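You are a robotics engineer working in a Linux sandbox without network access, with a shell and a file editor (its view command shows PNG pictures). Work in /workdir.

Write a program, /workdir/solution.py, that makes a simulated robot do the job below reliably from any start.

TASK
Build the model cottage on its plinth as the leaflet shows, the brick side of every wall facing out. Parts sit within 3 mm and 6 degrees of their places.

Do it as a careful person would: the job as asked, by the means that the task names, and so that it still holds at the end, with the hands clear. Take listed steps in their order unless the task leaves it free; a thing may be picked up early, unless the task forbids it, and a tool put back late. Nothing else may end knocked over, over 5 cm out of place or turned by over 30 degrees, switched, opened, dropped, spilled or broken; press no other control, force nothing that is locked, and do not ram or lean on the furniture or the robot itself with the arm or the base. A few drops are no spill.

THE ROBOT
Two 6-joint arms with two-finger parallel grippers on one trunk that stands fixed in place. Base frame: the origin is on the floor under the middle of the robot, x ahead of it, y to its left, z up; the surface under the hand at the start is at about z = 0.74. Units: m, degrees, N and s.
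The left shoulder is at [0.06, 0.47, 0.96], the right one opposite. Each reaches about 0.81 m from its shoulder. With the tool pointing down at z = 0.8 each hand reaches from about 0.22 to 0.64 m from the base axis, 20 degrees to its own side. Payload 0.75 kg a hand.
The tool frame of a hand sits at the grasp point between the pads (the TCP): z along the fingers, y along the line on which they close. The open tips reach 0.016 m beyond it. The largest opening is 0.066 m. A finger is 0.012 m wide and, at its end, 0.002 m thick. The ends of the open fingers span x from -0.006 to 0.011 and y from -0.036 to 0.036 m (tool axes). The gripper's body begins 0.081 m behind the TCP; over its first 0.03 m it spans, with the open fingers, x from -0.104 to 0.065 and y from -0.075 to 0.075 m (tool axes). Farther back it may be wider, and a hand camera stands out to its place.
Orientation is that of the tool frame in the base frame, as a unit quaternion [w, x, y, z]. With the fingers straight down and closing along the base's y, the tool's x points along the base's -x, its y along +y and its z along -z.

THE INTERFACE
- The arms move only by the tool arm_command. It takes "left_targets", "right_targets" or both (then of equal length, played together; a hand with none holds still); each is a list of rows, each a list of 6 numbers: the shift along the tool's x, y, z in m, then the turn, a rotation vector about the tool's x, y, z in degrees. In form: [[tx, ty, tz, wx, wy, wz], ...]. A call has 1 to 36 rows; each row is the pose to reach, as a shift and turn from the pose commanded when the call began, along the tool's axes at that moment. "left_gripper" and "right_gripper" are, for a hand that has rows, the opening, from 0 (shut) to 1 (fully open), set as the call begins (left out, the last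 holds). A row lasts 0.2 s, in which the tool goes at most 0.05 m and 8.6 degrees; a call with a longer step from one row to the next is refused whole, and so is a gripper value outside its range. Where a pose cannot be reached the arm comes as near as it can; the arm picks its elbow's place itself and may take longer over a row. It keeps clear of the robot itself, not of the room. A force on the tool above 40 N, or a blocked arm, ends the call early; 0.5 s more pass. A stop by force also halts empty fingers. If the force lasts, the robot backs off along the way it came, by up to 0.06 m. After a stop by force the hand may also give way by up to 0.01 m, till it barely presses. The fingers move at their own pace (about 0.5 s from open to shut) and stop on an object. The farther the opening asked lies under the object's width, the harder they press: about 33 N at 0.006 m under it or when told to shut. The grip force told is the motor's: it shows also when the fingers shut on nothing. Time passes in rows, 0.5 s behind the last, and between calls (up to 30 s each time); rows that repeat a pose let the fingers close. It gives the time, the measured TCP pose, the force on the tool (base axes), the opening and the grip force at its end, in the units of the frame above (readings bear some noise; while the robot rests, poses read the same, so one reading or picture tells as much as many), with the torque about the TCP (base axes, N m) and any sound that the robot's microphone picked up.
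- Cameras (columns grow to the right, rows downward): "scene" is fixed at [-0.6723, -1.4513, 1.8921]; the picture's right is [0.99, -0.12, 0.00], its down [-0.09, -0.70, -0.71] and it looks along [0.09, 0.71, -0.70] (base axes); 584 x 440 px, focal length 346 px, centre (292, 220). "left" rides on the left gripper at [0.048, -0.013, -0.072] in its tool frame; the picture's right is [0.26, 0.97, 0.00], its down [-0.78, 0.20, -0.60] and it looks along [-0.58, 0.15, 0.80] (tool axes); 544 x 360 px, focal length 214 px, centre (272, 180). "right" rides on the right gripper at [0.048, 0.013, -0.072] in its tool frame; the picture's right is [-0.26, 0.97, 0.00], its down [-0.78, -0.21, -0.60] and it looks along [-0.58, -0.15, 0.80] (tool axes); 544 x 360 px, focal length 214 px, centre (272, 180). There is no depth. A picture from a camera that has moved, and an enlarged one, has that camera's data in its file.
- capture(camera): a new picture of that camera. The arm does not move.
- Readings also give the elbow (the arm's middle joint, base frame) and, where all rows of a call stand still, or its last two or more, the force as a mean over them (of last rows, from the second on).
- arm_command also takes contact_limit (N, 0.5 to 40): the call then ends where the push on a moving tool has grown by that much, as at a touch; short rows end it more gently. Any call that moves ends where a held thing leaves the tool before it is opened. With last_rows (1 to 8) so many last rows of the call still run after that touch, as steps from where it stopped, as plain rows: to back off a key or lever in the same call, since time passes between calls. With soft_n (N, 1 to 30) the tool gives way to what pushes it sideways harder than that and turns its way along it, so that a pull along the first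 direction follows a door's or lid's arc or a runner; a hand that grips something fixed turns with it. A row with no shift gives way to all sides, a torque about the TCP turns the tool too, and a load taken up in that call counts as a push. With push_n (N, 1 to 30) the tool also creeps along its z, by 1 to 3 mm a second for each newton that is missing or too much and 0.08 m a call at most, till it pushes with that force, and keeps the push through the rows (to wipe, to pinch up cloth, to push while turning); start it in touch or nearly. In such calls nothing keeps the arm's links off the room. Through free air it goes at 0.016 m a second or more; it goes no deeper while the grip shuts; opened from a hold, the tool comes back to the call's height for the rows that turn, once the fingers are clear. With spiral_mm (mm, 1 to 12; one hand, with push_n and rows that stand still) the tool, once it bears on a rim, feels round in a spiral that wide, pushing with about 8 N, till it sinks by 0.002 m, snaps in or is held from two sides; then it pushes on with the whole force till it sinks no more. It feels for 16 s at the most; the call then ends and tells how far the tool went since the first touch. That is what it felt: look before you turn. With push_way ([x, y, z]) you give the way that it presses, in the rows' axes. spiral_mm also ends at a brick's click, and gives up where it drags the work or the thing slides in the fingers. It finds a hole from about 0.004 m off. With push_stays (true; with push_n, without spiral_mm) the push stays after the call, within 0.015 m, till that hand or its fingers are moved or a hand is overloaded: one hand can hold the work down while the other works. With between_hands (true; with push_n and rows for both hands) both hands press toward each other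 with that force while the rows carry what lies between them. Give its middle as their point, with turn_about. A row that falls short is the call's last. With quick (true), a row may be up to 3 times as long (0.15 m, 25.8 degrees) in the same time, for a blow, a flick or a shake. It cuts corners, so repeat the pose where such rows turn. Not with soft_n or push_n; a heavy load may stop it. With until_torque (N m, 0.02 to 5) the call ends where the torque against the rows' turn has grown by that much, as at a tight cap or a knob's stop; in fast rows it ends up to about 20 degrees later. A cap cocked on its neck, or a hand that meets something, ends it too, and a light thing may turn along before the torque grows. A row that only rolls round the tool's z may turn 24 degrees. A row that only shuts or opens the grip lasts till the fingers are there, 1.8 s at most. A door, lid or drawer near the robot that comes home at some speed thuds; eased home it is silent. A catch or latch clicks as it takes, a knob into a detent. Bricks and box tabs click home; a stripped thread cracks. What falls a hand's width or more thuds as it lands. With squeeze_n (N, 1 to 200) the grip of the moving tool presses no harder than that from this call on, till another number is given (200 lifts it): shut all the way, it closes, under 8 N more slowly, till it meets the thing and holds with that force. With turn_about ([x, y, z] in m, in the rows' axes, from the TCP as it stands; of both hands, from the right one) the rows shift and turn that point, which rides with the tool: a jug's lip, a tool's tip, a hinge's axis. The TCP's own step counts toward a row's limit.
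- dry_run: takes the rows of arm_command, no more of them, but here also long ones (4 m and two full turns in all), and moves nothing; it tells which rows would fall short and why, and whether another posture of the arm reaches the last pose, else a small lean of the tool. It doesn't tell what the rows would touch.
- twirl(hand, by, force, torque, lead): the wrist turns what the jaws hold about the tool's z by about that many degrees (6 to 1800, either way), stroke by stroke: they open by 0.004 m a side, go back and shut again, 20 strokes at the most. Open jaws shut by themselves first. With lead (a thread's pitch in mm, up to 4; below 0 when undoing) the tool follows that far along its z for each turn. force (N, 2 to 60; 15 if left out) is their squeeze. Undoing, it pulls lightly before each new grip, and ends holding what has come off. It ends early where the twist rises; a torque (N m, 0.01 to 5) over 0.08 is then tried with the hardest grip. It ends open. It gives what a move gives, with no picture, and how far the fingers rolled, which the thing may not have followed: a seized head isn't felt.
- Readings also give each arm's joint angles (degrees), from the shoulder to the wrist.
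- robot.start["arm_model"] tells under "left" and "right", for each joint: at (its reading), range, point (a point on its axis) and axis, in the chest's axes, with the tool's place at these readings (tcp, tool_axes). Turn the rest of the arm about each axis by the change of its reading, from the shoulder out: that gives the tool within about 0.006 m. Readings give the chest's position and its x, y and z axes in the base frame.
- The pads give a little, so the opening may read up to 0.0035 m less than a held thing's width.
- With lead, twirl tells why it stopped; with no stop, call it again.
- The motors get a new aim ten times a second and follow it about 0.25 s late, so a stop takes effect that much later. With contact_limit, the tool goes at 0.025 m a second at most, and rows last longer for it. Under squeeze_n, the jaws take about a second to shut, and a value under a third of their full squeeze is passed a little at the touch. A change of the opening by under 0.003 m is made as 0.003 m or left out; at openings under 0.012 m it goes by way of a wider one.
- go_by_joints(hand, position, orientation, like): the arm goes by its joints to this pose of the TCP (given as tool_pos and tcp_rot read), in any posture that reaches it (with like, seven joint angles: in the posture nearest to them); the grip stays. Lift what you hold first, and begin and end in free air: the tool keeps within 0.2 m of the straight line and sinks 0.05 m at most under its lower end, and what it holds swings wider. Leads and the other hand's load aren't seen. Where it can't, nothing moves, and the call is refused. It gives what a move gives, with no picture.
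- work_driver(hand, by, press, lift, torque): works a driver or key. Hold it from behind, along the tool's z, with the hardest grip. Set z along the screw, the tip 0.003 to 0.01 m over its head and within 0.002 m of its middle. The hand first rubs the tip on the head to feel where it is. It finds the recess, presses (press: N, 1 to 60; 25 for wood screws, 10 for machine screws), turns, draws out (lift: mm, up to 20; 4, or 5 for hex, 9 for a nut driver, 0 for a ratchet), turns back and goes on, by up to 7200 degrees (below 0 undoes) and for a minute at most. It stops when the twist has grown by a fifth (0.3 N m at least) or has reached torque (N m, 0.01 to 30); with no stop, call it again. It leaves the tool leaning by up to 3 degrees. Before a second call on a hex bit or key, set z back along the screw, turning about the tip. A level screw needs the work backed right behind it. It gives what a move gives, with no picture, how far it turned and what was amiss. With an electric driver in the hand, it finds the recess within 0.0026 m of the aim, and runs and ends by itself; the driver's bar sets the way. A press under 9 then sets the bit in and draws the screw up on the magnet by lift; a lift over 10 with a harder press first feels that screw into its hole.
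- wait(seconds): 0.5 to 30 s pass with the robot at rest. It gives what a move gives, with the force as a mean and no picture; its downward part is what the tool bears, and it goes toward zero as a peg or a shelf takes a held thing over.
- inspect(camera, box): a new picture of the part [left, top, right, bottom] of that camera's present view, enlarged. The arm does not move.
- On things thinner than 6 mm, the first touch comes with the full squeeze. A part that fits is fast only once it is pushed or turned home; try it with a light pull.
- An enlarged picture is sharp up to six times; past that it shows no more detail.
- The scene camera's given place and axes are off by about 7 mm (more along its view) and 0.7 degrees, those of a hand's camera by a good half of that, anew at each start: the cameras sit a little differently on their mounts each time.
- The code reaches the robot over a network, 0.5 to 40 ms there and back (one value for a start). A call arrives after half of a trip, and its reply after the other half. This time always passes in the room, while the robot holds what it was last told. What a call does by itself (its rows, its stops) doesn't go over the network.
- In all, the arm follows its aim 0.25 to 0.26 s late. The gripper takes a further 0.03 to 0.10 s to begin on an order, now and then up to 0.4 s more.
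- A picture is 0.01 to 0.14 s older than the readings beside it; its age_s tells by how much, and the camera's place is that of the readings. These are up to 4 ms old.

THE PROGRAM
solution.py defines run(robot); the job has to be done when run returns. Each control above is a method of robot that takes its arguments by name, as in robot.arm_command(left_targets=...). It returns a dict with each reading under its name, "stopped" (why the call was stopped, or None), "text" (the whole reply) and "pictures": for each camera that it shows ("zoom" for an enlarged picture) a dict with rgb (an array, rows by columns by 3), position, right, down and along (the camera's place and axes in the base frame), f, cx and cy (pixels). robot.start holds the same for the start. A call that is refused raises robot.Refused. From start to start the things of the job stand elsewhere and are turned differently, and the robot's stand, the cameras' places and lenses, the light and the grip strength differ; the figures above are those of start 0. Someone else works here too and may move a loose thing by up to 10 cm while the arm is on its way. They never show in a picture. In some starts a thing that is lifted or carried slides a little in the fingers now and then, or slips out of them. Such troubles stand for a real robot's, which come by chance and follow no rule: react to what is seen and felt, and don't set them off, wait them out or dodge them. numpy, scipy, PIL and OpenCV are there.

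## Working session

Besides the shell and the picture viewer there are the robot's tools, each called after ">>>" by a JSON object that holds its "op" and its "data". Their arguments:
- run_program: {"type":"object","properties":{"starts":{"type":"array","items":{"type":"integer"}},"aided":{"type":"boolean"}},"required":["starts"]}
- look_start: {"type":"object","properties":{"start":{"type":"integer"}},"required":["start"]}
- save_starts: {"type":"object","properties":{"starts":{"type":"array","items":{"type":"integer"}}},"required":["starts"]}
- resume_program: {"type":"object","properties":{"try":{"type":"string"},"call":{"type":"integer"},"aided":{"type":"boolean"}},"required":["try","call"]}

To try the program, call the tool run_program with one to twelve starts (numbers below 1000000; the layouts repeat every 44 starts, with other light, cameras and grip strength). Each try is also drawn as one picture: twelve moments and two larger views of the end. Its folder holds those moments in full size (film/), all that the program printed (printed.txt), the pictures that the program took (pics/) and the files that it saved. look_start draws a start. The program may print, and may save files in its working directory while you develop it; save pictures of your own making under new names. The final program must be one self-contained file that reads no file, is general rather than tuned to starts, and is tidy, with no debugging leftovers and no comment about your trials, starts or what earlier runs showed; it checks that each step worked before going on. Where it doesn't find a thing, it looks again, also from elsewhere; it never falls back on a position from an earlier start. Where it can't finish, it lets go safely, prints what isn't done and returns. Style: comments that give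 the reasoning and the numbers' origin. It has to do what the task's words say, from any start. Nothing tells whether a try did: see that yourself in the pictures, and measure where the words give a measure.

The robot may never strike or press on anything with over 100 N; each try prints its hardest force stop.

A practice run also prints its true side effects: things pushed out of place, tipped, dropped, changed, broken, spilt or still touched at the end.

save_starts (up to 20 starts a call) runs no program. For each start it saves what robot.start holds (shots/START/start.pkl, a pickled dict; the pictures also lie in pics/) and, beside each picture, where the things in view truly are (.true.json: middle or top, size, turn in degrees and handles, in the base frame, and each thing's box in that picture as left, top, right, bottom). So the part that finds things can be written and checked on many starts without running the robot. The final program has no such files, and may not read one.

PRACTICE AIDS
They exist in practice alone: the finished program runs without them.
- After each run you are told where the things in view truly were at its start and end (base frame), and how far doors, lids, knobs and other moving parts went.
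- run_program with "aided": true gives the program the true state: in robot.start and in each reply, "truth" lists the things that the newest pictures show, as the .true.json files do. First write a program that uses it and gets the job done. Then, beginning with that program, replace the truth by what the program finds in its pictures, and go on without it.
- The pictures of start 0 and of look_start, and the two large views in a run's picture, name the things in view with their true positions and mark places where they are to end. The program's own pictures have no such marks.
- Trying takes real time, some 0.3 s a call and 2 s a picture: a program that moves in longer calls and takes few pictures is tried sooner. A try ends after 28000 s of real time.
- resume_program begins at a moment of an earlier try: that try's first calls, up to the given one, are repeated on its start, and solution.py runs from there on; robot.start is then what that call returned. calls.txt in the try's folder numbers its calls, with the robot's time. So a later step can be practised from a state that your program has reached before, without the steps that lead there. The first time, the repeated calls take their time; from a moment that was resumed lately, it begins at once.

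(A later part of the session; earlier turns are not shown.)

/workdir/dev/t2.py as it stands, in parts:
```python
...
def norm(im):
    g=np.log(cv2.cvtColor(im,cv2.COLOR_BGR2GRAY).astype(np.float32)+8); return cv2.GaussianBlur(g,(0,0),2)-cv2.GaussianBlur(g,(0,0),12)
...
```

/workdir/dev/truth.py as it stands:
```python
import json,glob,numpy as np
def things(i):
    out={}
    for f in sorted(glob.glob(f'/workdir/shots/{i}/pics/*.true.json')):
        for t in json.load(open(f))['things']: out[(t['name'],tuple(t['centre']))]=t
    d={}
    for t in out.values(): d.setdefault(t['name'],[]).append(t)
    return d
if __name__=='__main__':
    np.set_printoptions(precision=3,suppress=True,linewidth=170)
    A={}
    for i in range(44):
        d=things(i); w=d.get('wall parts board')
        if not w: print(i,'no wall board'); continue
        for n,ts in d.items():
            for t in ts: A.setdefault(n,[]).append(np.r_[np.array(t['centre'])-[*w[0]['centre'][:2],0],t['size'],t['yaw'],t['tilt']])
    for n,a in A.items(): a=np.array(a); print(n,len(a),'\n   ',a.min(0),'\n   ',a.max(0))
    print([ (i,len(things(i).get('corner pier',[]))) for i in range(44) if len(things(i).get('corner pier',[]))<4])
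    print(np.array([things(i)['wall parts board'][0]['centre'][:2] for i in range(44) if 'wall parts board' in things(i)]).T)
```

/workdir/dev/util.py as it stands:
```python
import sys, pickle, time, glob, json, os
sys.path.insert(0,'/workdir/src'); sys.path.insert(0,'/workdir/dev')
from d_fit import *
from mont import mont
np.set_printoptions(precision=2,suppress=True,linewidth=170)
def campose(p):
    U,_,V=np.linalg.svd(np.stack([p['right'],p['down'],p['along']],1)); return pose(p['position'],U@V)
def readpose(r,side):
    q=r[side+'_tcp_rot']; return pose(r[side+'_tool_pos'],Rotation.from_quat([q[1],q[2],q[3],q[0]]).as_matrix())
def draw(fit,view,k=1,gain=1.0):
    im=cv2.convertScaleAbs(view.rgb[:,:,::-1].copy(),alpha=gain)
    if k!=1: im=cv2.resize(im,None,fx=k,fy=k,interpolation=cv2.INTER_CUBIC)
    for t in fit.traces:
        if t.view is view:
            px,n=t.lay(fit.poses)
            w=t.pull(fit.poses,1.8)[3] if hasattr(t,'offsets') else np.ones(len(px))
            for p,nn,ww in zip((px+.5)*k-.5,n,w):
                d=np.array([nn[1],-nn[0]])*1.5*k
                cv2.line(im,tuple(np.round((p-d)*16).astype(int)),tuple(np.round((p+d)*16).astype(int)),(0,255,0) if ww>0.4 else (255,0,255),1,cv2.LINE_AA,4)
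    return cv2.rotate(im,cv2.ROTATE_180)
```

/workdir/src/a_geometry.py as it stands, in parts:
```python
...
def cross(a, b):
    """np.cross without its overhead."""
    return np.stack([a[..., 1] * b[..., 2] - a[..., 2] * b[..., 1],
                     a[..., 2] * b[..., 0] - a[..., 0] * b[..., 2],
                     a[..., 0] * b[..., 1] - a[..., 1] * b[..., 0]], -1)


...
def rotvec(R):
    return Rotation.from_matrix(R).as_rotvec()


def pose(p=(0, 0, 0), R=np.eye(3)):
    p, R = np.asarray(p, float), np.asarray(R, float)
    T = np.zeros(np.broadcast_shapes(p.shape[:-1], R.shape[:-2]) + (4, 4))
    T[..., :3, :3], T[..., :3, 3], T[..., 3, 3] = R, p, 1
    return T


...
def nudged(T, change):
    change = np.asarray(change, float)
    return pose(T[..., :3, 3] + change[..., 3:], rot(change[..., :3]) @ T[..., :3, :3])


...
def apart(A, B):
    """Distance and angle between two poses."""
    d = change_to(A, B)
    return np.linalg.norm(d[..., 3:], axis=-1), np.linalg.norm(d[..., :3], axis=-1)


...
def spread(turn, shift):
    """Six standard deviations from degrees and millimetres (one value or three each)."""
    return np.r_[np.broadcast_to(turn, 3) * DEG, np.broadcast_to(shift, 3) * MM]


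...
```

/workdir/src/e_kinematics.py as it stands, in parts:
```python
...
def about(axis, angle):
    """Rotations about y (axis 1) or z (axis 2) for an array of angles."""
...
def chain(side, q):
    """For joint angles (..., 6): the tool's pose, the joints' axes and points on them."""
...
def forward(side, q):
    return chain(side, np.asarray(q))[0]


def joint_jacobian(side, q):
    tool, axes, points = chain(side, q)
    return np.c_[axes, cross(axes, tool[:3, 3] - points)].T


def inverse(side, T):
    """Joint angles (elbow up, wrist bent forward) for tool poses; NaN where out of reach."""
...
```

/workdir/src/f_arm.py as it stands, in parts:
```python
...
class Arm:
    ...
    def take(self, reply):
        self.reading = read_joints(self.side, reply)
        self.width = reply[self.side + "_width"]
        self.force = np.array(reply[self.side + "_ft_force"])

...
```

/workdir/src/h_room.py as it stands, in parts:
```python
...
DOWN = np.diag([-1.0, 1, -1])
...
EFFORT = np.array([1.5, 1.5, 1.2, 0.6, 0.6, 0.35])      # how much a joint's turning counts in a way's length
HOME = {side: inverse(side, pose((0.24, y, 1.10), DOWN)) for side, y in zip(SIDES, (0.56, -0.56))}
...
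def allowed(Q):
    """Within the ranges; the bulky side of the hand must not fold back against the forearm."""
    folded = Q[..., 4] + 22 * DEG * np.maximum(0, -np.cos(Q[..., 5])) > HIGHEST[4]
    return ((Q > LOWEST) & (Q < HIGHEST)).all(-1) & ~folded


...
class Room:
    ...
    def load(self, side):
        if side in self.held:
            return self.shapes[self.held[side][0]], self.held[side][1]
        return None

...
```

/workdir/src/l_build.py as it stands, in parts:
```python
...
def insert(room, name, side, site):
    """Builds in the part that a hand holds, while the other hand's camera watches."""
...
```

```bash
cd /workdir/dev; cat > t28.py <<'EOF'
from world import *
np.set_printoptions(precision=2,suppress=True,linewidth=200)
L=pickle.load(open('../runs/021_start0/motor.pkl','rb'))
prev=None
for side,tag,aims,q,f,t in L[:48]:
    a=np.array(aims)[-1]
    if prev is not None: print(f'{tag:7s}{len(aims):2d} daim',(a-prev[0])/DEG,' dq',(q-prev[1])/DEG,' q-aim',(q-a)/DEG)
    prev=a,q
EOF
python t28.py
```

```text
far    20 daim [ -7.68   5.31   0.01   0.01  -5.91 -57.55]  dq [ -7.57   4.68   0.07   0.1   -5.75 -57.2 ]  q-aim [ 0.11 -0.63  0.07  0.1   0.16  0.35]
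wait    1 daim [0. 0. 0. 0. 0. 0.]  dq [-0.05  0.05 -0.01  0.01 -0.04 -0.1 ]  q-aim [ 0.06 -0.58  0.06  0.11  0.11  0.25]
takeup  3 daim [0.26 2.09 1.01 0.4  0.48 0.22]  dq [0.02 2.01 0.39 0.36 0.39 0.  ]  q-aim [-0.19 -0.66 -0.56  0.07  0.01  0.03]
creep   1 daim [0.06 0.08 0.08 0.1  0.1  0.1 ]  dq [0.03 0.03 0.22 0.02 0.01 0.  ]  q-aim [-0.21 -0.71 -0.42 -0.01 -0.08 -0.07]
creep   1 daim [0.06 0.08 0.08 0.1  0.1  0.1 ]  dq [0.09 0.21 0.15 0.3  0.02 0.  ]  q-aim [-0.18 -0.58 -0.35  0.2  -0.15 -0.17]
creep   1 daim [0.06 0.08 0.08 0.1  0.1  0.1 ]  dq [ 0.07  0.01  0.01 -0.05  0.09  0.1 ]  q-aim [-0.17 -0.64 -0.42  0.05 -0.17 -0.17]
creep   1 daim [0.06 0.08 0.08 0.1  0.1  0.1 ]  dq [0.04 0.09 0.12 0.26 0.12 0.  ]  q-aim [-0.19 -0.63 -0.38  0.21 -0.15 -0.27]
creep   1 daim [0.06 0.08 0.08 0.1  0.1  0.1 ]  dq [ 0.13  0.08  0.09 -0.01  0.09  0.  ]  q-aim [-0.12 -0.63 -0.37  0.09 -0.16 -0.37]
creep   1 daim [0.06 0.08 0.08 0.1  0.1  0.1 ]  dq [ 0.08 -0.    0.17  0.01 -0.02  0.  ]  q-aim [-0.1  -0.71 -0.28  0.01 -0.28 -0.47]
creep   1 daim [0.06 0.08 0.08 0.1  0.1  0.1 ]  dq [0.   0.07 0.09 0.3  0.09 0.3 ]  q-aim [-0.16 -0.72 -0.26  0.21 -0.29 -0.27]
wait    1 daim [0. 0. 0. 0. 0. 0.]  dq [0.03 0.02 0.06 0.02 0.08 0.  ]  q-aim [-0.14 -0.7  -0.2   0.23 -0.21 -0.27]
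takeup  3 daim [-0.26 -2.09 -1.01 -0.4  -0.48 -0.22]  dq [-0.04 -0.   -0.45 -0.53  0.04  0.  ]  q-aim [ 0.08  1.39  0.36  0.09  0.32 -0.05]
creep   1 daim [-0.06 -0.08 -0.08 -0.1  -0.1  -0.1 ]  dq [-0.07 -0.03 -0.14 -0.01 -0.03 -0.1 ]  q-aim [ 0.07  1.44  0.3   0.18  0.39 -0.05]
creep   1 daim [-0.06 -0.08 -0.08 -0.1  -0.1  -0.1 ]  dq [ 0.01 -0.01 -0.07 -0.29 -0.26  0.  ]  q-aim [ 0.14  1.52  0.31 -0.01  0.23  0.05]
creep   1 daim [-0.06 -0.08 -0.08 -0.1  -0.1  -0.1 ]  dq [-0.06 -0.02 -0.33  0.    0.01  0.  ]  q-aim [0.14 1.58 0.05 0.09 0.34 0.15]
creep   1 daim [-0.06 -0.08 -0.08 -0.1  -0.1  -0.1 ]  dq [-0.25 -0.02 -0.04  0.05 -0.02 -0.2 ]  q-aim [-0.05  1.64  0.09  0.24  0.42  0.05]
creep   1 daim [-0.06 -0.08 -0.08 -0.1  -0.1  -0.1 ]  dq [ 0.02 -0.14 -0.07 -0.25 -0.18  0.  ]  q-aim [0.03 1.58 0.1  0.09 0.34 0.15]
creep   1 daim [-0.06 -0.08 -0.08 -0.1  -0.1  -0.1 ]  dq [-0.04 -0.07 -0.01 -0.04 -0.02  0.  ]  q-aim [0.05 1.59 0.16 0.15 0.42 0.25]
creep   1 daim [-0.06 -0.08 -0.08 -0.1  -0.1  -0.1 ]  dq [-0.01 -0.17 -0.1  -0.27 -0.23 -0.4 ]  q-aim [ 0.1   1.5   0.14 -0.01  0.29 -0.05]
wait    1 daim [0. 0. 0. 0. 0. 0.]  dq [-0.03 -0.05 -0.06 -0.02 -0.03  0.  ]  q-aim [ 0.07  1.45  0.08 -0.03  0.26 -0.05]
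rand    2 daim [ 0.05 -0.15  0.43  0.04 -0.24  0.12]  dq [-0.04 -0.07  0.03  0.05 -0.05  0.  ]  q-aim [-0.02  1.52 -0.32 -0.02  0.46 -0.18]
rand    2 daim [ 0.29 -0.63 -1.27 -0.3   0.26 -0.91]  dq [ 0.17 -0.59 -0.54 -0.24 -0.1  -0.4 ]  q-aim [-0.14  1.56  0.41  0.04  0.1   0.34]
rand    2 daim [-0.79 -0.03  0.48  0.13  0.17  1.14]  dq [-0.56 -0.18  0.01  0.12 -0.02  0.3 ]  q-aim [ 0.08  1.41 -0.07  0.04 -0.09 -0.51]
rand    8 daim [ 0.94  0.07  0.59  0.5  -0.14 -0.61]  dq [ 0.68 -0.04  0.09  0.33  0.03  0.1 ]  q-aim [-0.18  1.3  -0.57 -0.14  0.08  0.2 ]
rand    5 daim [-0.65  0.98 -0.9  -0.46 -0.11  0.44]  dq [-0.38 -0.01  0.01 -0.19  0.04  0.1 ]  q-aim [ 0.1   0.31  0.35  0.13  0.23 -0.14]
rand    1 daim [ 0.29 -0.97  0.58  0.41  0.74 -0.61]  dq [ 0.07 -0.   -0.03  0.05  0.09 -0.2 ]  q-aim [-0.13  1.27 -0.26 -0.23 -0.42  0.28]
rand    1 daim [ 0.35  1.59  0.26 -0.45 -0.02  1.09]  dq [0.15 0.   0.11 0.12 0.2  0.2 ]  q-aim [-0.33 -0.31 -0.42  0.34 -0.21 -0.62]
rand    2 daim [-0.01 -0.47 -0.98  0.13 -0.36 -1.1 ]  dq [ 0.18 -0.    0.05 -0.16 -0.04 -0.1 ]  q-aim [-0.14  0.16  0.61  0.05  0.12  0.39]
rand    5 daim [-0.32  0.37  0.02 -0.27 -0.49  0.04]  dq [-0.18 -0.   -0.29 -0.03 -0.19 -0.4 ]  q-aim [-0.   -0.22  0.3   0.28  0.41 -0.05]
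rand    2 daim [-0.33 -0.41  0.61  0.93  0.79  0.61]  dq [-0.33 -0.05  0.06  0.47 -0.02  0.4 ]  q-aim [ 0.01  0.14 -0.26 -0.18 -0.39 -0.27]
rand    5 daim [ 0.2   0.39  0.84 -0.91  0.22 -0.66]  dq [-0.01  0.05  0.57 -0.73  0.43 -0.4 ]  q-aim [-0.2  -0.2  -0.52  0.   -0.19 -0.  ]
rand    4 daim [ 0.32 -0.7   0.66  0.33 -1.1   0.32]  dq [ 0.35 -0.01  0.38  0.17 -0.2   0.3 ]  q-aim [-0.17  0.48 -0.8  -0.16  0.71 -0.02]
rand    5 daim [-0.79  0.64 -0.94  0.46 -0.05  0.7 ]  dq [-0.68  0.02  0.01  0.69 -0.48  0.4 ]  q-aim [-0.06 -0.14  0.15  0.07  0.28 -0.33]
rand    5 daim [ 1.02 -1.17 -0.87 -0.43  0.8  -0.52]  dq [ 0.78 -0.07 -0.32 -0.37  0.24 -0.1 ]  q-aim [-0.3   0.97  0.7   0.13 -0.28  0.09]
rand    2 daim [-1.04 -1.07  0.82  0.3  -0.54 -0.42]  dq [-0.65 -0.47  0.01 -0.04 -0.01 -0.5 ]  q-aim [ 0.09  1.57 -0.11 -0.21  0.25  0.01]
rand    1 daim [ 0.02  0.76  0.08 -1.33  0.25  0.17]  dq [-0.14 -0.03  0.15 -0.8  -0.08  0.  ]  q-aim [-0.07  0.78 -0.04  0.32 -0.08 -0.15]
rand    2 daim [0.43 1.01 0.05 0.61 0.46 0.44]  dq [ 0.37  0.04 -0.04  0.01  0.42  0.3 ]  q-aim [-0.13 -0.19 -0.13 -0.29 -0.13 -0.3 ]
rand    1 daim [ 0.44  0.65  0.1   0.34 -1.28 -0.29]  dq [ 0.31  0.27  0.04  0.57 -0.92  0.  ]  q-aim [-0.27 -0.56 -0.18 -0.06  0.23 -0.01]
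rand    2 daim [-0.93 -0.58 -0.94 -0.46  0.17  0.14]  dq [-0.6  -0.02 -0.46 -0.38  0.04 -0.1 ]  q-aim [ 0.05 -0.    0.29  0.01  0.1  -0.24]
rand    4 daim [ 0.98 -0.3   1.07  1.    0.98 -0.9 ]  dq [ 0.59 -0.02  0.25  0.89  0.67 -0.7 ]  q-aim [-0.34  0.28 -0.53 -0.1  -0.22 -0.05]
rand    8 daim [-0.35  0.48 -0.45 -0.42 -0.37  0.68]  dq [-0.    0.01  0.01 -0.3   0.09  0.4 ]  q-aim [ 0.01 -0.19 -0.07  0.02  0.24 -0.33]
rand    5 daim [-0.16 -1.36  0.47 -0.28 -0.11 -0.17]  dq [-0.2   0.06 -0.05 -0.16  0.04  0.1 ]  q-aim [-0.03  1.22 -0.59  0.14  0.39 -0.06]
rand    5 daim [ 0.03 -0.75 -0.52  0.08 -0.57 -0.53]  dq [ 0.01 -0.41  0.02 -0.06 -0.5  -0.5 ]  q-aim [-0.05  1.56 -0.05  0.    0.46 -0.04]
rand    2 daim [-0.1   1.06 -0.36  0.79  0.51  0.84]  dq [-0.07 -0.05  0.02  0.77 -0.13  0.7 ]  q-aim [-0.02  0.45  0.32 -0.02 -0.18 -0.18]
rand    5 daim [ 0.7   1.6   0.87 -0.73  0.43  0.1 ]  dq [ 0.53  0.45  0.23 -0.6   0.35  0.  ]  q-aim [-0.19 -0.69 -0.31  0.1  -0.26 -0.28]
rand    4 daim [-0.64 -2.64 -0.03 -0.82 -0.52 -0.2 ]  dq [-0.53 -0.54  0.1  -0.59 -0.14  0.1 ]  q-aim [-0.07  1.41 -0.19  0.33  0.12  0.02]
far    20 daim [ -1.06   8.21  -3.74   7.16 -37.98  -4.07]  dq [ -0.95   6.05  -3.27   6.86 -37.71  -4.3 ]  q-aim [ 0.04 -0.74  0.29  0.02  0.38 -0.21]
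```

```bash
cd /workdir/dev; cat > t28.py <<'EOF'
from world import *
np.set_printoptions(precision=2,suppress=True,linewidth=200)
for st in (0,13):
  L=pickle.load(open(f'../runs/021_start{st}/motor.pkl','rb'))
  groups=[];prev=None
  for side,tag,aims,q,f,t in L:
    a=np.array(aims)[-1]
    if tag=='far': groups.append((side,[]))
    if tag in('rand','takeup') : groups[-1][1].append((q-prev[1],q-a,len(aims)))
    prev=a,q
  for side,g in groups:
    if not g: continue
    dq=np.array([x[0] for x in g])/DEG; e=np.array([x[1] for x in g])/DEG
    up=np.array([np.median(e[dq[:,j]>.2,j]) for j in range(6)]); dn=np.array([np.median(e[dq[:,j]<-.2,j]) for j in range(6)])
    sd=np.array([np.r_[e[dq[:,j]>.2,j]-up[j],e[dq[:,j]<-.2,j]-dn[j]].std() for j in range(6)])
    print(st,side,'centre',(up+dn)/2,'F',(dn-up)/2,'sd',sd)
EOF
python t28.py
```

```text
0 right centre [-0.07  0.45 -0.09  0.01  0.04 -0.16] F [0.12 1.11 0.45 0.08 0.24 0.15] sd [0.07 0.07 0.16 0.11 0.1  0.17]
0 right centre [-0.04  0.65 -0.11  0.09  0.36 -0.04] F [ 0.1   1.31  0.36 -0.09  0.1  -0.06] sd [0.06 0.11 0.28 0.1  0.22 0.21]
0 left centre [ 0.15  0.32  0.13 -0.21 -0.02  0.13] F [0.08 1.09 0.34 0.14 0.22 0.15] sd [0.05 0.73 0.11 0.12 0.18 0.14]
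0 left centre [ 0.16  0.38  0.14 -0.36  0.12  0.2 ] F [ 0.1   1.21  0.17  0.08 -0.05 -0.15] sd [0.05 0.08 0.22 0.18 0.27 0.2 ]
13 right centre [-0.1   0.    0.16  0.06 -0.14 -0.04] F [0.12 1.25 0.37 0.12 0.18 0.15] sd [0.1  0.15 0.32 0.09 0.26 0.11]
13 right centre [-0.04  0.47 -0.02  0.13  0.13 -0.12] F [ 0.13  1.18  0.44  0.01  0.12 -0.07] sd [0.05 0.18 0.31 0.19 0.27 0.24]
13 left centre [ 0.1   0.53 -0.07  0.12  0.1  -0.01] F [0.08 1.01 0.35 0.08 0.09 0.02] sd [0.1  0.15 0.22 0.11 0.14 0.13]
13 left centre [ 0.09  0.81 -0.16  0.12  0.27  0.06] F [0.11 1.12 0.43 0.08 0.03 0.04] sd [0.07 0.04 0.2  0.13 0.14 0.15]
```

```bash
cd /workdir/dev; cat > t29.py <<'EOF'
from world import *
np.set_printoptions(precision=2,suppress=True,linewidth=200)
L=pickle.load(open('../runs/021_start13/motor.pkl','rb'))
prev=None
for side,tag,aims,q,f,t in L[47:93]:
    a=np.array(aims)[-1]
    if prev is not None: print(f'{tag:7s}{len(aims):2d} daim',(a-prev[0])/DEG,' dq',(q-prev[1])/DEG,' q-aim',(q-a)/DEG)
    prev=a,q
EOF
python t29.py
```

```text
wait    1 daim [0. 0. 0. 0. 0. 0.]  dq [-0.05  0.12 -0.17  0.22 -0.2  -0.3 ]  q-aim [-0.07 -0.65  0.12  0.45  0.6  -0.41]
takeup  3 daim [0.26 2.09 1.01 0.4  0.48 0.22]  dq [ 0.24  2.04  0.3   0.07 -0.09  0.3 ]  q-aim [-0.1  -0.7  -0.6   0.12  0.02 -0.33]
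creep   1 daim [0.06 0.08 0.08 0.1  0.1  0.1 ]  dq [-0.    0.13  0.33  0.11  0.39  0.  ]  q-aim [-0.16 -0.65 -0.35  0.13  0.32 -0.43]
creep   1 daim [0.06 0.08 0.08 0.1  0.1  0.1 ]  dq [ 0.07  0.16 -0.04  0.1   0.02  0.  ]  q-aim [-0.15 -0.56 -0.47  0.13  0.24 -0.53]
creep   1 daim [0.06 0.08 0.08 0.1  0.1  0.1 ]  dq [ 0.04  0.01  0.1  -0.08 -0.01  0.6 ]  q-aim [-0.17 -0.63 -0.45 -0.05  0.12 -0.03]
creep   1 daim [0.06 0.08 0.08 0.1  0.1  0.1 ]  dq [ 0.    0.03  0.35  0.3  -0.04  0.  ]  q-aim [-0.22 -0.68 -0.18  0.15 -0.01 -0.13]
creep   1 daim [0.06 0.08 0.08 0.1  0.1  0.1 ]  dq [ 0.03  0.09  0.06  0.19 -0.05  0.  ]  q-aim [-0.25 -0.68 -0.2   0.25 -0.16 -0.23]
creep   1 daim [0.06 0.08 0.08 0.1  0.1  0.1 ]  dq [ 0.2   0.14  0.06 -0.21  0.3   0.3 ]  q-aim [-0.11 -0.62 -0.22 -0.06  0.04 -0.03]
creep   1 daim [0.06 0.08 0.08 0.1  0.1  0.1 ]  dq [ 0.01  0.06 -0.01  0.21  0.06  0.  ]  q-aim [-0.15 -0.65 -0.31  0.04 -0.   -0.13]
wait    1 daim [0. 0. 0. 0. 0. 0.]  dq [ 0.06  0.03  0.08 -0.02 -0.    0.  ]  q-aim [-0.09 -0.61 -0.24  0.02 -0.   -0.13]
takeup  3 daim [-0.26 -2.09 -1.01 -0.4  -0.48 -0.22]  dq [-0.14 -0.01 -0.36 -0.3  -0.   -0.1 ]  q-aim [ 0.03  1.47  0.42  0.12  0.48 -0.01]
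creep   1 daim [-0.06 -0.08 -0.08 -0.1  -0.1  -0.1 ]  dq [ 0.01 -0.03 -0.05 -0.09 -0.21  0.  ]  q-aim [0.1  1.52 0.44 0.13 0.37 0.09]
creep   1 daim [-0.06 -0.08 -0.08 -0.1  -0.1  -0.1 ]  dq [-0.02 -0.06 -0.09 -0.11 -0.05  0.  ]  q-aim [0.15 1.54 0.44 0.12 0.42 0.19]
creep   1 daim [-0.06 -0.08 -0.08 -0.1  -0.1  -0.1 ]  dq [-0.18 -0.07 -0.09  0.01 -0.02 -0.2 ]  q-aim [0.02 1.55 0.43 0.24 0.51 0.09]
creep   1 daim [-0.06 -0.08 -0.08 -0.1  -0.1  -0.1 ]  dq [-0.03 -0.03 -0.06 -0.01 -0.04  0.  ]  q-aim [0.05 1.6  0.45 0.32 0.57 0.19]
creep   1 daim [-0.06 -0.08 -0.08 -0.1  -0.1  -0.1 ]  dq [-0.02 -0.15 -0.07 -0.38 -0.45 -0.1 ]  q-aim [0.09 1.53 0.47 0.04 0.22 0.19]
creep   1 daim [-0.06 -0.08 -0.08 -0.1  -0.1  -0.1 ]  dq [-0.04 -0.06 -0.05 -0.06 -0.04  0.  ]  q-aim [0.12 1.55 0.5  0.09 0.28 0.29]
creep   1 daim [-0.06 -0.08 -0.08 -0.1  -0.1  -0.1 ]  dq [-0.06 -0.1  -0.14 -0.07 -0.17 -0.1 ]  q-aim [0.12 1.53 0.43 0.12 0.21 0.29]
wait    1 daim [0. 0. 0. 0. 0. 0.]  dq [-0.03 -0.13  0.02 -0.01 -0.1   0.  ]  q-aim [0.09 1.4  0.45 0.11 0.11 0.29]
rand    8 daim [ 0.6   0.27 -0.86 -0.92  0.57  0.19]  dq [ 0.28 -0.05 -0.88 -0.79  0.69 -0.3 ]  q-aim [-0.23  1.08  0.43  0.25  0.23 -0.21]
rand    4 daim [-0.71  0.11  2.11  1.06 -1.07 -0.34]  dq [-0.4  -0.01  1.37  0.91 -1.11 -0.3 ]  q-aim [ 0.09  0.96 -0.3   0.09  0.18 -0.17]
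rand    2 daim [-0.27 -3.23 -2.77 -0.69  0.86  0.18]  dq [-0.24 -2.73 -1.42 -0.67  0.32  0.3 ]  q-aim [ 0.12  1.46  1.05  0.11 -0.36 -0.04]
rand    5 daim [-0.07  2.73  1.42  0.32 -0.47 -0.29]  dq [-0.04  0.33  0.3   0.09 -0.1  -0.1 ]  q-aim [ 0.16 -0.94 -0.06 -0.12  0.01  0.15]
rand    1 daim [-0.39  0.26 -0.57  0.52  0.    0.38]  dq [-0.54  0.35  0.06  0.89 -0.   -0.1 ]  q-aim [ 0.   -0.85  0.57  0.24  0.01 -0.34]
rand    5 daim [ 0.92  0.96 -0.25  0.1   0.01  0.  ]  dq [ 0.77  1.1  -0.57 -0.3   0.4   0.5 ]  q-aim [-0.15 -0.71  0.25 -0.15  0.4   0.16]
rand    5 daim [ 0.33  1.1  -0.57 -0.79  0.53 -0.51]  dq [ 0.31  1.14 -0.37 -0.4   0.04 -0.6 ]  q-aim [-0.16 -0.67  0.45  0.23 -0.1   0.07]
rand    2 daim [ 0.21 -1.23  0.86  0.58 -0.14  0.41]  dq [ 0.21  0.04 -0.06  0.39  0.29 -0.2 ]  q-aim [-0.16  0.59 -0.47  0.04  0.33 -0.54]
rand    1 daim [-0.56 -2.62  0.72 -0.59 -0.11  0.12]  dq [-0.28 -2.01  1.21 -0.47 -0.23  0.6 ]  q-aim [ 0.12  1.21  0.02  0.16  0.22 -0.06]
rand    2 daim [ 0.17  2.05 -0.11  0.7  -0.32 -0.24]  dq [-0.03 -0.03  0.05  0.39 -0.    0.  ]  q-aim [-0.07 -0.87  0.19 -0.15  0.53  0.18]
rand    2 daim [-0.24  0.87 -1.55 -0.43 -0.76 -0.08]  dq [-0.06  1.01 -1.37 -0.02 -0.6  -0.1 ]  q-aim [ 0.11 -0.73  0.37  0.25  0.69  0.17]
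rand    2 daim [ 0.01 -0.22  1.77 -1.02  0.38  0.69]  dq [-0.02  0.03  0.48 -1.31  0.12  0.6 ]  q-aim [ 0.08 -0.47 -0.92 -0.04  0.43  0.07]
rand    5 daim [ 0.03 -2.81  1.22  0.26  0.63 -0.55]  dq [-0.05 -0.46  1.43  0.41  0.19 -0.6 ]  q-aim [ 0.    1.87 -0.7   0.11 -0.01  0.03]
rand    2 daim [-0.46  1.25 -0.74  0.65 -0.77  0.01]  dq [-0.32 -0.01 -0.01  0.34  0.01 -0.1 ]  q-aim [ 0.15  0.62  0.02 -0.21  0.77 -0.08]
rand    2 daim [ 0.37 -0.45 -0.36  0.15  0.09  0.08]  dq [ 0.11 -0.05 -0.03  0.47 -0.51  0.  ]  q-aim [-0.11  1.01  0.35  0.12  0.17 -0.16]
rand    2 daim [ 0.1  -1.01 -0.87  0.24  0.95  0.05]  dq [ 0.02 -0.4  -0.56  0.29  0.61  0.1 ]  q-aim [-0.19  1.62  0.67  0.17 -0.17 -0.1 ]
rand    2 daim [ 0.21  3.    1.7   0.02 -0.66  0.06]  dq [ 0.21  0.98  0.26 -0.07 -0.21 -0.1 ]  q-aim [-0.2  -0.39 -0.78  0.08  0.28 -0.26]
rand    2 daim [-0.23 -1.54 -1.17  0.02  0.29 -0.65]  dq [-0.05  0.02  0.01  0.2  -0.01 -0.8 ]  q-aim [-0.02  1.17  0.4   0.26 -0.02 -0.41]
rand    5 daim [-0.3   0.49  0.27 -0.59  0.31  0.94]  dq [-0.25 -0.06 -0.07 -0.21  0.39  0.6 ]  q-aim [ 0.03  0.62  0.07  0.65  0.06 -0.75]
rand    5 daim [ 0.55 -1.61 -0.59  0.8  -1.12 -0.61]  dq [ 0.34 -0.49 -0.65  0.29 -0.25  0.  ]  q-aim [-0.18  1.74  0.01  0.14  0.93 -0.14]
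rand    2 daim [ 0.15  2.91 -0.05 -0.35 -0.38  0.46]  dq [ 0.23  0.5  -0.06 -0.29 -0.82  0.2 ]  q-aim [-0.1  -0.67  0.    0.19  0.48 -0.4 ]
rand    1 daim [ 0.06 -3.91  0.65 -0.2   0.   -0.52]  dq [ 0.06 -1.56  0.07 -0.09 -0.09 -0.3 ]  q-aim [-0.1   1.67 -0.57  0.29  0.39 -0.18]
rand    5 daim [-0.19  2.86 -0.57  0.33  1.12  0.01]  dq [-0.11  0.36  0.08  0.59  0.68 -0.2 ]  q-aim [-0.02 -0.83  0.08  0.56 -0.05 -0.39]
rand    5 daim [-0.23 -0.04  1.57 -0.37  0.77  0.34]  dq [-0.12  0.17  1.15 -0.9   0.7   0.7 ]  q-aim [ 0.09 -0.62 -0.34  0.03 -0.12 -0.03]
rand    1 daim [-0.38 -1.14 -1.43  0.56 -0.64  0.14]  dq [-0.48  0.01 -0.98  0.71  0.01 -0.3 ]  q-aim [-0.01  0.53  0.11  0.18  0.53 -0.47]
rand    2 daim [ 0.69  1.19 -0.14 -0.16 -0.04  0.34]  dq [ 0.5   0.03  0.02 -0.19 -0.48  0.6 ]  q-aim [-0.2  -0.63  0.27  0.14  0.08 -0.21]
```

```bash
cd /workdir/dev; cat > t29.py <<'EOF'
from world import *
np.set_printoptions(precision=2,suppress=True,linewidth=200)
R=[]
for st in (0,13):
  L=pickle.load(open(f'../runs/021_start{st}/motor.pkl','rb'))
  groups=[];prev=None
  for side,tag,aims,q,f,t in L:
    aims=np.array(aims); a=aims[-1]
    if tag=='far': groups.append((side,[]))
    if tag in('rand','takeup','creep') : groups[-1][1].append((prev[1],a,q,len(aims),int((abs(aims-a).max(1)<1e-9).sum())-1,a-prev[0],tag))
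    prev=a,q
  for side,g in groups:
    if not g: continue
    q0,a,q=(np.array([x[k] for x in g]) for k in range(3))
    res=lambda x:((q-np.clip(q0,a+(x[:6]-x[6:])*DEG,a+(x[:6]+x[6:])*DEG))/DEG)
    x=least_squares(lambda x:res(x).ravel(),np.r_[0,.5,0,0,0,0,FRICTION/DEG],loss='soft_l1',f_scale=.1).x
    r=res(x); J=joint_jacobian(side,q.mean(0)); c=r@J.T*DEG/spread(1,1)
    print(st,side,x, 'sd',r.std(0),'cart',c.std(0))
    for gi,ri,ci in zip(g,r,c): R.append((gi[3]-gi[4],gi[4],gi[6],ri,ci,gi[5]/DEG))
for key in sorted({x[:3] for x in R}):
    s=[x for x in R if x[:3]==key]; print(key,len(s),np.sqrt((np.array([x[3] for x in s])**2).mean(0)),np.sqrt((np.array([x[4] for x in s])**2).mean(0)))
r=np.array([x[3] for x in R]); print(np.corrcoef(r.T)); d=np.array([x[5] for x in R])
print(np.linalg.lstsq(d,r,rcond=None)[0])
EOF
python t29.py
```

```text
0 right [-0.08  0.44 -0.07 -0.    0.08 -0.12  0.12  1.1   0.42  0.12  0.3   0.22] sd [0.06 0.05 0.12 0.12 0.1  0.12] cart [0.11 0.14 0.13 0.48 0.46 0.63]
0 right [-0.06  0.63 -0.04  0.14  0.28 -0.02  0.13  1.25  0.46 -0.04  0.29  0.13] sd [0.06 0.06 0.17 0.12 0.18 0.23] cart [0.17 0.15 0.17 0.54 0.55 1.25]
0 left [ 0.14  0.28  0.14 -0.17  0.    0.1   0.12  1.13  0.32  0.15  0.23  0.19] sd [0.05 0.1  0.1  0.1  0.12 0.13] cart [0.15 0.16 0.12 0.53 0.48 0.81]
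0 left [ 0.15  0.45  0.14 -0.34  0.17  0.22  0.12  1.24  0.19  0.12  0.15  0.15] sd [0.05 0.08 0.17 0.17 0.23 0.2 ] cart [0.17 0.19 0.14 0.53 0.52 1.24]
13 right [-0.07  0.05  0.23  0.14 -0.03 -0.13  0.11  1.28  0.49  0.13  0.22  0.23] sd [0.08 0.1  0.18 0.09 0.17 0.09] cart [0.15 0.15 0.12 0.67 0.51 1.1 ]
13 right [-0.04  0.44 -0.01  0.14  0.2  -0.02  0.13  1.13  0.45  0.03  0.24  0.17] sd [0.05 0.11 0.2  0.16 0.19 0.2 ] cart [0.16 0.15 0.15 0.65 0.57 1.07]
13 left [ 0.04  0.52 -0.08  0.12  0.07 -0.04  0.13  1.06  0.37  0.13  0.21  0.19] sd [0.08 0.1  0.18 0.12 0.14 0.16] cart [0.16 0.13 0.14 0.65 0.48 0.97]
13 left [ 0.08  0.83 -0.17  0.09  0.29  0.08  0.14  1.12  0.43  0.14  0.13  0.17] sd [0.06 0.05 0.15 0.15 0.15 0.14] cart [0.13 0.13 0.09 0.53 0.42 0.98]
(1, 0, 'creep') 112 [0.05 0.07 0.12 0.12 0.13 0.14] [0.15 0.14 0.12 0.5  0.47 0.9 ]
(1, 0, 'rand') 43 [0.07 0.09 0.2  0.15 0.13 0.2 ] [0.15 0.18 0.15 0.76 0.5  1.19]
(1, 3, 'rand') 22 [0.07 0.06 0.19 0.12 0.22 0.22] [0.12 0.12 0.19 0.5  0.42 0.94]
(2, 0, 'rand') 52 [0.07 0.1  0.19 0.12 0.21 0.16] [0.18 0.17 0.15 0.69 0.58 1.04]
(2, 3, 'rand') 28 [0.05 0.11 0.17 0.1  0.18 0.16] [0.11 0.12 0.13 0.47 0.52 1.08]
(3, 0, 'takeup') 16 [0.07 0.03 0.15 0.11 0.11 0.16] [0.12 0.14 0.09 0.56 0.63 1.08]
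(5, 0, 'rand') 44 [0.06 0.1  0.17 0.18 0.18 0.18] [0.16 0.17 0.13 0.56 0.47 1.14]
(5, 3, 'rand') 19 [0.07 0.1  0.18 0.13 0.19 0.16] [0.13 0.14 0.12 0.6  0.52 1.1 ]
[[ 1.   -0.03 -0.02 -0.46 -0.02  0.35]
 [-0.03  1.   -0.27 -0.01  0.23 -0.05]
 [-0.02 -0.27  1.    0.01 -0.5   0.03]
 [-0.46 -0.01  0.01  1.    0.02 -0.45]
 [-0.02  0.23 -0.5   0.02  1.   -0.13]
 [ 0.35 -0.05  0.03 -0.45 -0.13  1.  ]]
[[-0.    0.02 -0.03 -0.06  0.04  0.06]
 [-0.   -0.    0.02 -0.   -0.03  0.01]
 [ 0.   -0.   -0.03  0.   -0.02 -0.01]
 [ 0.   -0.01  0.01 -0.02 -0.01  0.01]
 [-0.01 -0.01  0.03 -0.01 -0.02  0.01]
 [-0.   -0.    0.01  0.03  0.01  0.01]]
```

```bash
cd /workdir; cat > solution.py <<'EOF'
import os; os.environ['OMP_NUM_THREADS']='1'
import sys; sys.path.insert(0,'/workdir/dev')
from world import *
import pickle
def run(robot):
    rng=np.random.default_rng(int(os.getcwd().split('start')[-1])); LOG=[]
    arms={s:Arm(robot,s) for s in SIDES}
    for side,arm in arms.items():
        arm.aim=arm.reading.copy(); LOG.append((side,'start',[arm.aim],arm.reading,arm.force,0))
    def send(arm,aims,tag,**kw):
        side=arm.side
        local=inv(forward(side,arm.aim))@forward(side,np.array(aims))
        rows=np.c_[local[:,:3,3],rotvec(local[:,:3,:3])/DEG]
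        r=robot.arm_command(**{side+'_targets':rows.tolist()},**kw); arm.take(r); arm.aim=np.array(aims[-1])
        LOG.append((side,tag,np.array(aims),arm.reading,arm.force,r['text']))
        if r['stopped']: print('STOP',r['text'])
    def ramp(arm,goal,tag):
        Q=arm.aim+(goal-arm.aim)*np.linspace(0,1,21)[:,None]; T=forward(arm.side,Q); d,a=apart(T[:-1],T[1:])
        n=int(20*max(d.max()/.045,a.max()/(8*DEG)))+2
        aims=list(arm.aim+(goal-arm.aim)*np.arange(1,n+1)[:,None]/n)
        for k in range(0,n,36): send(arm,aims[k:k+36],tag)
    for side in SIDES: ramp(arms[side],HOME[side],'far')
    for side,sg in (('right',-1),('left',1)):
        arm=arms[side]; n=4000
        R=about(2,rng.uniform(-np.pi,np.pi,n))@about(1,rng.uniform(0,80,n)*DEG)@about(2,rng.uniform(-np.pi,np.pi,n))@DOWN
        P=rng.uniform((.28,-.1,1.03),(.58,.5,1.12),(n,3))*[1,sg,1]
        Q=inverse(side,pose(P,R)); Q=Q[allowed(Q)&(abs(Q[:,3])<80*DEG)&(abs(Q[:,5])<130*DEG)&(Q[:,2]>32*DEG)][:24]
        Q=list(Q)
        while Q:
            q=Q.pop(int(np.argmin([np.linalg.norm((x-arm.aim)*EFFORT) for x in Q])))
            s=rng.choice([-1,1],6); step=s*(2*FRICTION+np.array([.5,1,.8,.8,.8,.8])*DEG)
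            ramp(arm,q,'far'); ramp(arm,q+step,'a'); ramp(arm,q,'b')
        ramp(arm,HOME[side],'far')
    pickle.dump(LOG,open('motor.pkl','wb'))
EOF
```

```text
(no output)
```

>>> {"op": "run_program", "data": {"starts": [0,13], "aided": true}}

```text
start 0: the program ran to its end; ended at 244 s after 148 calls; force stops 0; side effects: none; picture: runs/022_start0/film.png
truly, at the start (base frame, m): cottage plinth middle [0.441, -0.041, 0.753], turned -81.0 degrees; corner pier middle [0.471, 0.263, 0.791], turned -162.0 degrees; corner pier middle [0.374, 0.15, 0.794], turned -90.0 degrees; corner pier middle [0.446, 0.15, 0.794], turned -90.0 degrees; corner pier middle [0.573, 0.206, 0.783], turned 35.0 degrees; doorway wall middle [0.295, 0.283, 0.786], turned -90.0 degrees; weathered wall middle [0.36, 0.283, 0.786], turned -90.0 degrees; gable wall middle [0.435, 0.283, 0.81], turned -90.0 degrees; gable wall middle [0.51, 0.283, 0.81], turned -90.0 degrees; model door middle [0.316, -0.219, 0.79], turned -91.0 degrees; chimney stack middle [0.312, -0.388, 0.839], turned -91.0 degrees; model lamp post middle [0.314, -0.284, 0.799], turned -91.0 degrees; slate roof middle [0.459, -0.286, 0.784], turned -91.0 degrees; chimney pot middle [0.385, -0.405, 0.76], turned -91.0 degrees; wall parts board middle [0.41, 0.235, 0.755], turned -90.0 degrees; roof parts board middle [0.399, -0.305, 0.753], turned -91.0 degrees
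truly, at the end (base frame, m): cottage plinth middle [0.441, -0.041, 0.753], turned -81.0 degrees; corner pier middle [0.471, 0.263, 0.791], turned -162.0 degrees; corner pier middle [0.374, 0.15, 0.794], turned -90.0 degrees; corner pier middle [0.446, 0.15, 0.794], turned -90.0 degrees; corner pier middle [0.573, 0.206, 0.783], turned 35.0 degrees; doorway wall middle [0.295, 0.283, 0.786], turned -90.0 degrees; weathered wall middle [0.36, 0.283, 0.786], turned -90.0 degrees; gable wall middle [0.51, 0.283, 0.81], turned -90.0 degrees; model door middle [0.316, -0.219, 0.79], turned -91.0 degrees; chimney stack middle [0.312, -0.388, 0.839], turned -91.0 degrees; model lamp post middle [0.314, -0.284, 0.799], turned -91.0 degrees; slate roof middle [0.459, -0.286, 0.784], turned -91.0 degrees; folded t-shirt middle [0.42, -0.613, 0.771], turned -89.0 degrees; folded t-shirt middle [0.428, -0.608, 0.75], turned -91.0 degrees

start 13: the program ran to its end; ended at 240 s after 148 calls; force stops 0; side effects: none; picture: runs/022_start13/film.png
truly, at the start (base frame, m): cottage plinth middle [0.405, 0.081, 0.753], turned -93.0 degrees; corner pier middle [0.302, 0.25, 0.794], turned -90.0 degrees; corner pier middle [0.374, 0.25, 0.794], turned -90.0 degrees; corner pier middle [0.446, 0.25, 0.794], turned -90.0 degrees; corner pier middle [0.574, 0.22, 0.783], turned 52.0 degrees; doorway wall middle [0.295, 0.383, 0.786], turned -90.0 degrees; weathered wall middle [0.36, 0.383, 0.786], turned -90.0 degrees; gable wall middle [0.435, 0.383, 0.81], turned -90.0 degrees; gable wall middle [0.51, 0.383, 0.81], turned -90.0 degrees; model door middle [0.34, -0.117, 0.79], turned -97.0 degrees; chimney stack middle [0.319, -0.285, 0.839],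 turned -97.0 degrees; model lamp post middle [0.332, -0.181, 0.799], turned -97.0 degrees; slate roof middle [0.476, -0.199, 0.784], turned -97.0 degrees; chimney pot middle [0.389, -0.309, 0.76], turned -97.0 degrees; roof parts board middle [0.414, -0.212, 0.753], turned -97.0 degrees; wall parts board middle [0.41, 0.335, 0.755], turned -90.0 degrees
truly, at the end (base frame, m): cottage plinth middle [0.405, 0.081, 0.753], turned -93.0 degrees; corner pier middle [0.302, 0.25, 0.794], turned -90.0 degrees; corner pier middle [0.374, 0.25, 0.794], turned -90.0 degrees; corner pier middle [0.446, 0.25, 0.794], turned -90.0 degrees; corner pier middle [0.574, 0.22, 0.783], turned 52.0 degrees; doorway wall middle [0.295, 0.383, 0.786], turned -90.0 degrees; weathered wall middle [0.36, 0.383, 0.786], turned -90.0 degrees; gable wall middle [0.435, 0.383, 0.81], turned -90.0 degrees; gable wall middle [0.51, 0.383, 0.81], turned -90.0 degrees; model door middle [0.34, -0.117, 0.79], turned -97.0 degrees; chimney stack middle [0.319, -0.285, 0.839], turned -97.0 degrees; model lamp post middle [0.332, -0.181, 0.799], turned -97.0 degrees; slate roof middle [0.476, -0.199, 0.784], turned -97.0 degrees; chimney pot middle [0.389, -0.309, 0.76], turned -97.0 degrees; folded t-shirt middle [0.42, -0.513, 0.771], turned -89.0 degrees; folded t-shirt middle [0.428, -0.508, 0.75], turned -91.0 degrees
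```

```bash
cd /workdir/dev; cat > t30.py <<'EOF'
from world import *
np.set_printoptions(precision=2,suppress=True,linewidth=200)
def feats(side,Q):
    tool,axes,pts=chain(side,Q)
    def mom(p,n): # gravity moment arm about the first n joints of a mass at p
        return (cross(axes,p[:,None]-pts)[...,2]*-1)*(np.arange(6)<n)
    return np.stack([mom(pts[:,2],2),mom(pts[:,3],3),mom(tool[:,:3,3],6)],-1)
for st in (0,13):
  L=pickle.load(open(f'../runs/022_start{st}/motor.pkl','rb'))
  for S in SIDES:
    l=[x for x in L if x[0]==S]; rows=[]
    for p,x in zip(l,l[1:]):
        if x[1] in 'ab': rows.append((x[2][-1],x[3],np.sign(x[2][-1]-p[2][-1]),(x[3]-p[3])/DEG))
    A,Q,sg,dq=(np.array([r[k] for r in rows]) for k in range(4)); Fe=feats(S,Q); T0=forward(S,l[0][3])
    def model(x):
        D=nudged(T0,x[:6]*spread(1,1))@inv(T0); aim=inverse(S,D@forward(S,A))
        tau=Fe@np.array([x[6],1,x[7]]); c=tau*np.r_[0,x[8:11],x[11],0]; F=x[12:18]+abs(tau)*np.r_[0,x[18],x[19],0,0,0]
        return (Q-aim)/DEG-(c-F*sg),c,F,tau
    x0=np.r_[np.zeros(6),0.3,0.3,1,1,0,0,FRICTION/DEG,0,0]
    r=least_squares(lambda x:np.r_[model(x)[0].ravel()/.12,(x-x0)/np.r_[1,1,1,5,5,5,.3,.3,np.full(12,2)]],x0,loss='soft_l1'); x=r.x
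    e,c,F,tau=model(x)
    print(st,S,'D',x[:6],'w',x[6:8],'sag',x[8:12],'F',x[12:18],x[18:],'sd',e.std(0)); print('    c1',c[:,1].min(),c[:,1].max(),'F1',F[:,1].min(),F[:,1].max(),'c2',c[:,2].min(),c[:,2].max(),'F2',F[:,2].min(),F[:,2].max(), 'start rot',rotvec(T0[:3,:3]@DOWN.T)/DEG)
    # per-posture friction
    f=((Q-A)[1::2]-(Q-A)[::2])*sg[::2]/2/DEG; o=np.argsort(tau[::2,1]); print('   tau1',tau[::2,1][o]);print('   F1  ',f[o,1]); o=np.argsort(tau[::2,2]); print('   tau2',tau[::2,2][o]);print('   F2  ',f[o,2])
EOF
python t30.py
```

```text
0 left D [-0.99 -0.79  0.05  0.44 -0.55  9.2 ] w [0.47 0.47] sag [1.71 0.84 3.38 1.43] F [0.14 0.5  0.26 0.13 0.28 0.2 ] [0.95 0.42] sd [0.09 0.13 0.23 0.18 0.17 0.21]
    c1 0.3636555591275007 1.4375248816832458 F1 0.6986809040258765 1.2958144212288896 c2 0.3137818481718289 0.41326786677851934 F2 0.4199307324267373 0.47042080305101003 start rot [ 0.62  0.42 -0.12]
   tau1 [0.21 0.24 0.36 0.38 0.42 0.49 0.51 0.52 0.53 0.57 0.61 0.62 0.63 0.64 0.64 0.65 0.7  0.72 0.78 0.78 0.8  0.81 0.82 0.84]
   F1   [0.71 0.74 0.84 0.69 0.98 0.88 0.83 1.02 0.99 0.97 1.06 1.11 1.17 1.14 0.93 1.03 1.17 1.19 1.29 1.15 1.24 1.17 1.42 1.23]
   tau2 [0.38 0.39 0.41 0.41 0.41 0.42 0.42 0.42 0.42 0.43 0.44 0.45 0.46 0.46 0.46 0.46 0.47 0.48 0.48 0.48 0.48 0.49 0.49 0.49]
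   F2   [0.57 0.46 0.34 0.14 0.36 0.45 0.56 0.38 0.26 0.56 0.68 0.44 0.77 0.32 0.24 0.42 0.38 0.32 0.66 0.67 0.5  0.57 0.64 0.38]
0 right D [ 0.91 -0.8  -0.01 -0.16 -0.2   8.24] w [0.64 0.54] sag [1.64 1.05 4.06 2.89] F [0.1  0.55 0.7  0.21 0.31 0.17] [ 0.8  -0.33] sd [0.1  0.12 0.16 0.13 0.15 0.18]
    c1 0.13330185448825363 1.5328923990396144 F1 0.6119116311862763 1.2930374160908347 c2 0.43149290973388094 0.5668576938455027 F2 0.5227562447649698 0.5657495592054185 start rot [-0.47  0.37  0.13]
   tau1 [0.08 0.24 0.47 0.5  0.53 0.54 0.54 0.6  0.61 0.62 0.63 0.68 0.69 0.69 0.75 0.75 0.76 0.79 0.81 0.82 0.83 0.88 0.91 0.93]
   F1   [0.6  0.7  0.79 0.97 1.04 0.96 0.98 1.06 1.06 1.09 1.03 1.2  1.08 1.09 1.1  1.08 1.16 1.04 1.34 1.27 1.22 1.24 1.38 1.11]
   tau2 [0.41 0.42 0.42 0.42 0.43 0.43 0.44 0.44 0.44 0.44 0.45 0.45 0.45 0.46 0.46 0.47 0.48 0.49 0.49 0.5  0.5  0.51 0.52 0.54]
   F2   [0.54 0.53 0.48 0.57 0.46 0.58 0.68 0.65 0.51 0.68 0.52 0.44 0.4  0.45 0.68 0.82 0.36 0.52 0.54 0.55 0.6  0.55 0.42 0.72]
13 left D [-0.64 -0.71  0.09 -1.3   0.7   6.01] w [0.09 0.63] sag [1.95 0.19 2.2  1.96] F [0.15 0.28 0.09 0.19 0.3  0.14] [1.12 0.87] sd [0.09 0.15 0.25 0.12 0.17 0.18]
    c1 0.9383286736052334 1.7056184280207136 F1 0.8218076018700726 1.2621794313462986 c2 0.07727300152334521 0.10604896966418084 F2 0.4496319264449128 0.5838355863009554 start rot [ 0.5   0.45 -0.13]
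   tau1 [0.48 0.49 0.5  0.53 0.54 0.57 0.59 0.61 0.61 0.63 0.63 0.64 0.66 0.66 0.68 0.68 0.69 0.71 0.72 0.78 0.83 0.83 0.86 0.87]
   F1   [0.88 0.76 0.81 0.93 0.87 0.92 1.   0.97 1.05 0.91 1.03 0.98 1.03 1.04 0.96 1.03 1.17 1.07 0.84 1.04 1.33 1.33 1.29 1.1 ]
   tau2 [0.41 0.43 0.44 0.45 0.45 0.45 0.46 0.47 0.47 0.47 0.47 0.48 0.48 0.49 0.5  0.51 0.51 0.51 0.51 0.52 0.54 0.55 0.56 0.57]
   F2   [0.58 0.51 0.58 0.19 0.56 0.58 0.56 0.49 0.43 0.44 0.2  0.59 0.69 0.5  0.59 0.48 0.51 0.42 0.58 0.73 0.66 0.49 0.69 0.52]
13 right D [ 1.01 -0.9   0.03  0.03  0.04 10.09] w [0.49 0.51] sag [1.6  1.02 4.5  2.25] F [0.15 0.57 0.52 0.19 0.3  0.2 ] [0.77 0.04] sd [0.12 0.12 0.18 0.15 0.16 0.18]
    c1 0.4000433910698365 1.5439608560914324 F1 0.7637611186764072 1.313625095074531 c2 0.35231325124399754 0.5442690123244099 F2 0.5343715628685384 0.5414638500353647 start rot [-0.62  0.62  0.12]
   tau1 [0.25 0.32 0.34 0.47 0.47 0.52 0.58 0.58 0.59 0.62 0.66 0.66 0.66 0.69 0.74 0.78 0.78 0.79 0.79 0.81 0.82 0.83 0.85 0.97]
   F1   [0.76 0.79 0.82 0.81 0.94 1.09 1.05 1.01 1.01 1.06 1.   1.15 1.06 0.92 1.17 1.1  1.08 1.09 1.11 1.13 1.27 1.31 1.32 1.31]
   tau2 [0.35 0.41 0.41 0.42 0.43 0.43 0.44 0.44 0.44 0.45 0.45 0.46 0.46 0.46 0.47 0.47 0.47 0.48 0.49 0.49 0.51 0.51 0.51 0.53]
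   F2   [0.55 0.54 0.63 0.48 0.45 0.49 0.78 0.5  0.46 0.57 0.4  0.63 0.57 0.45 0.49 0.48 0.67 0.22 0.62 0.46 0.53 0.62 0.69 0.55]
```

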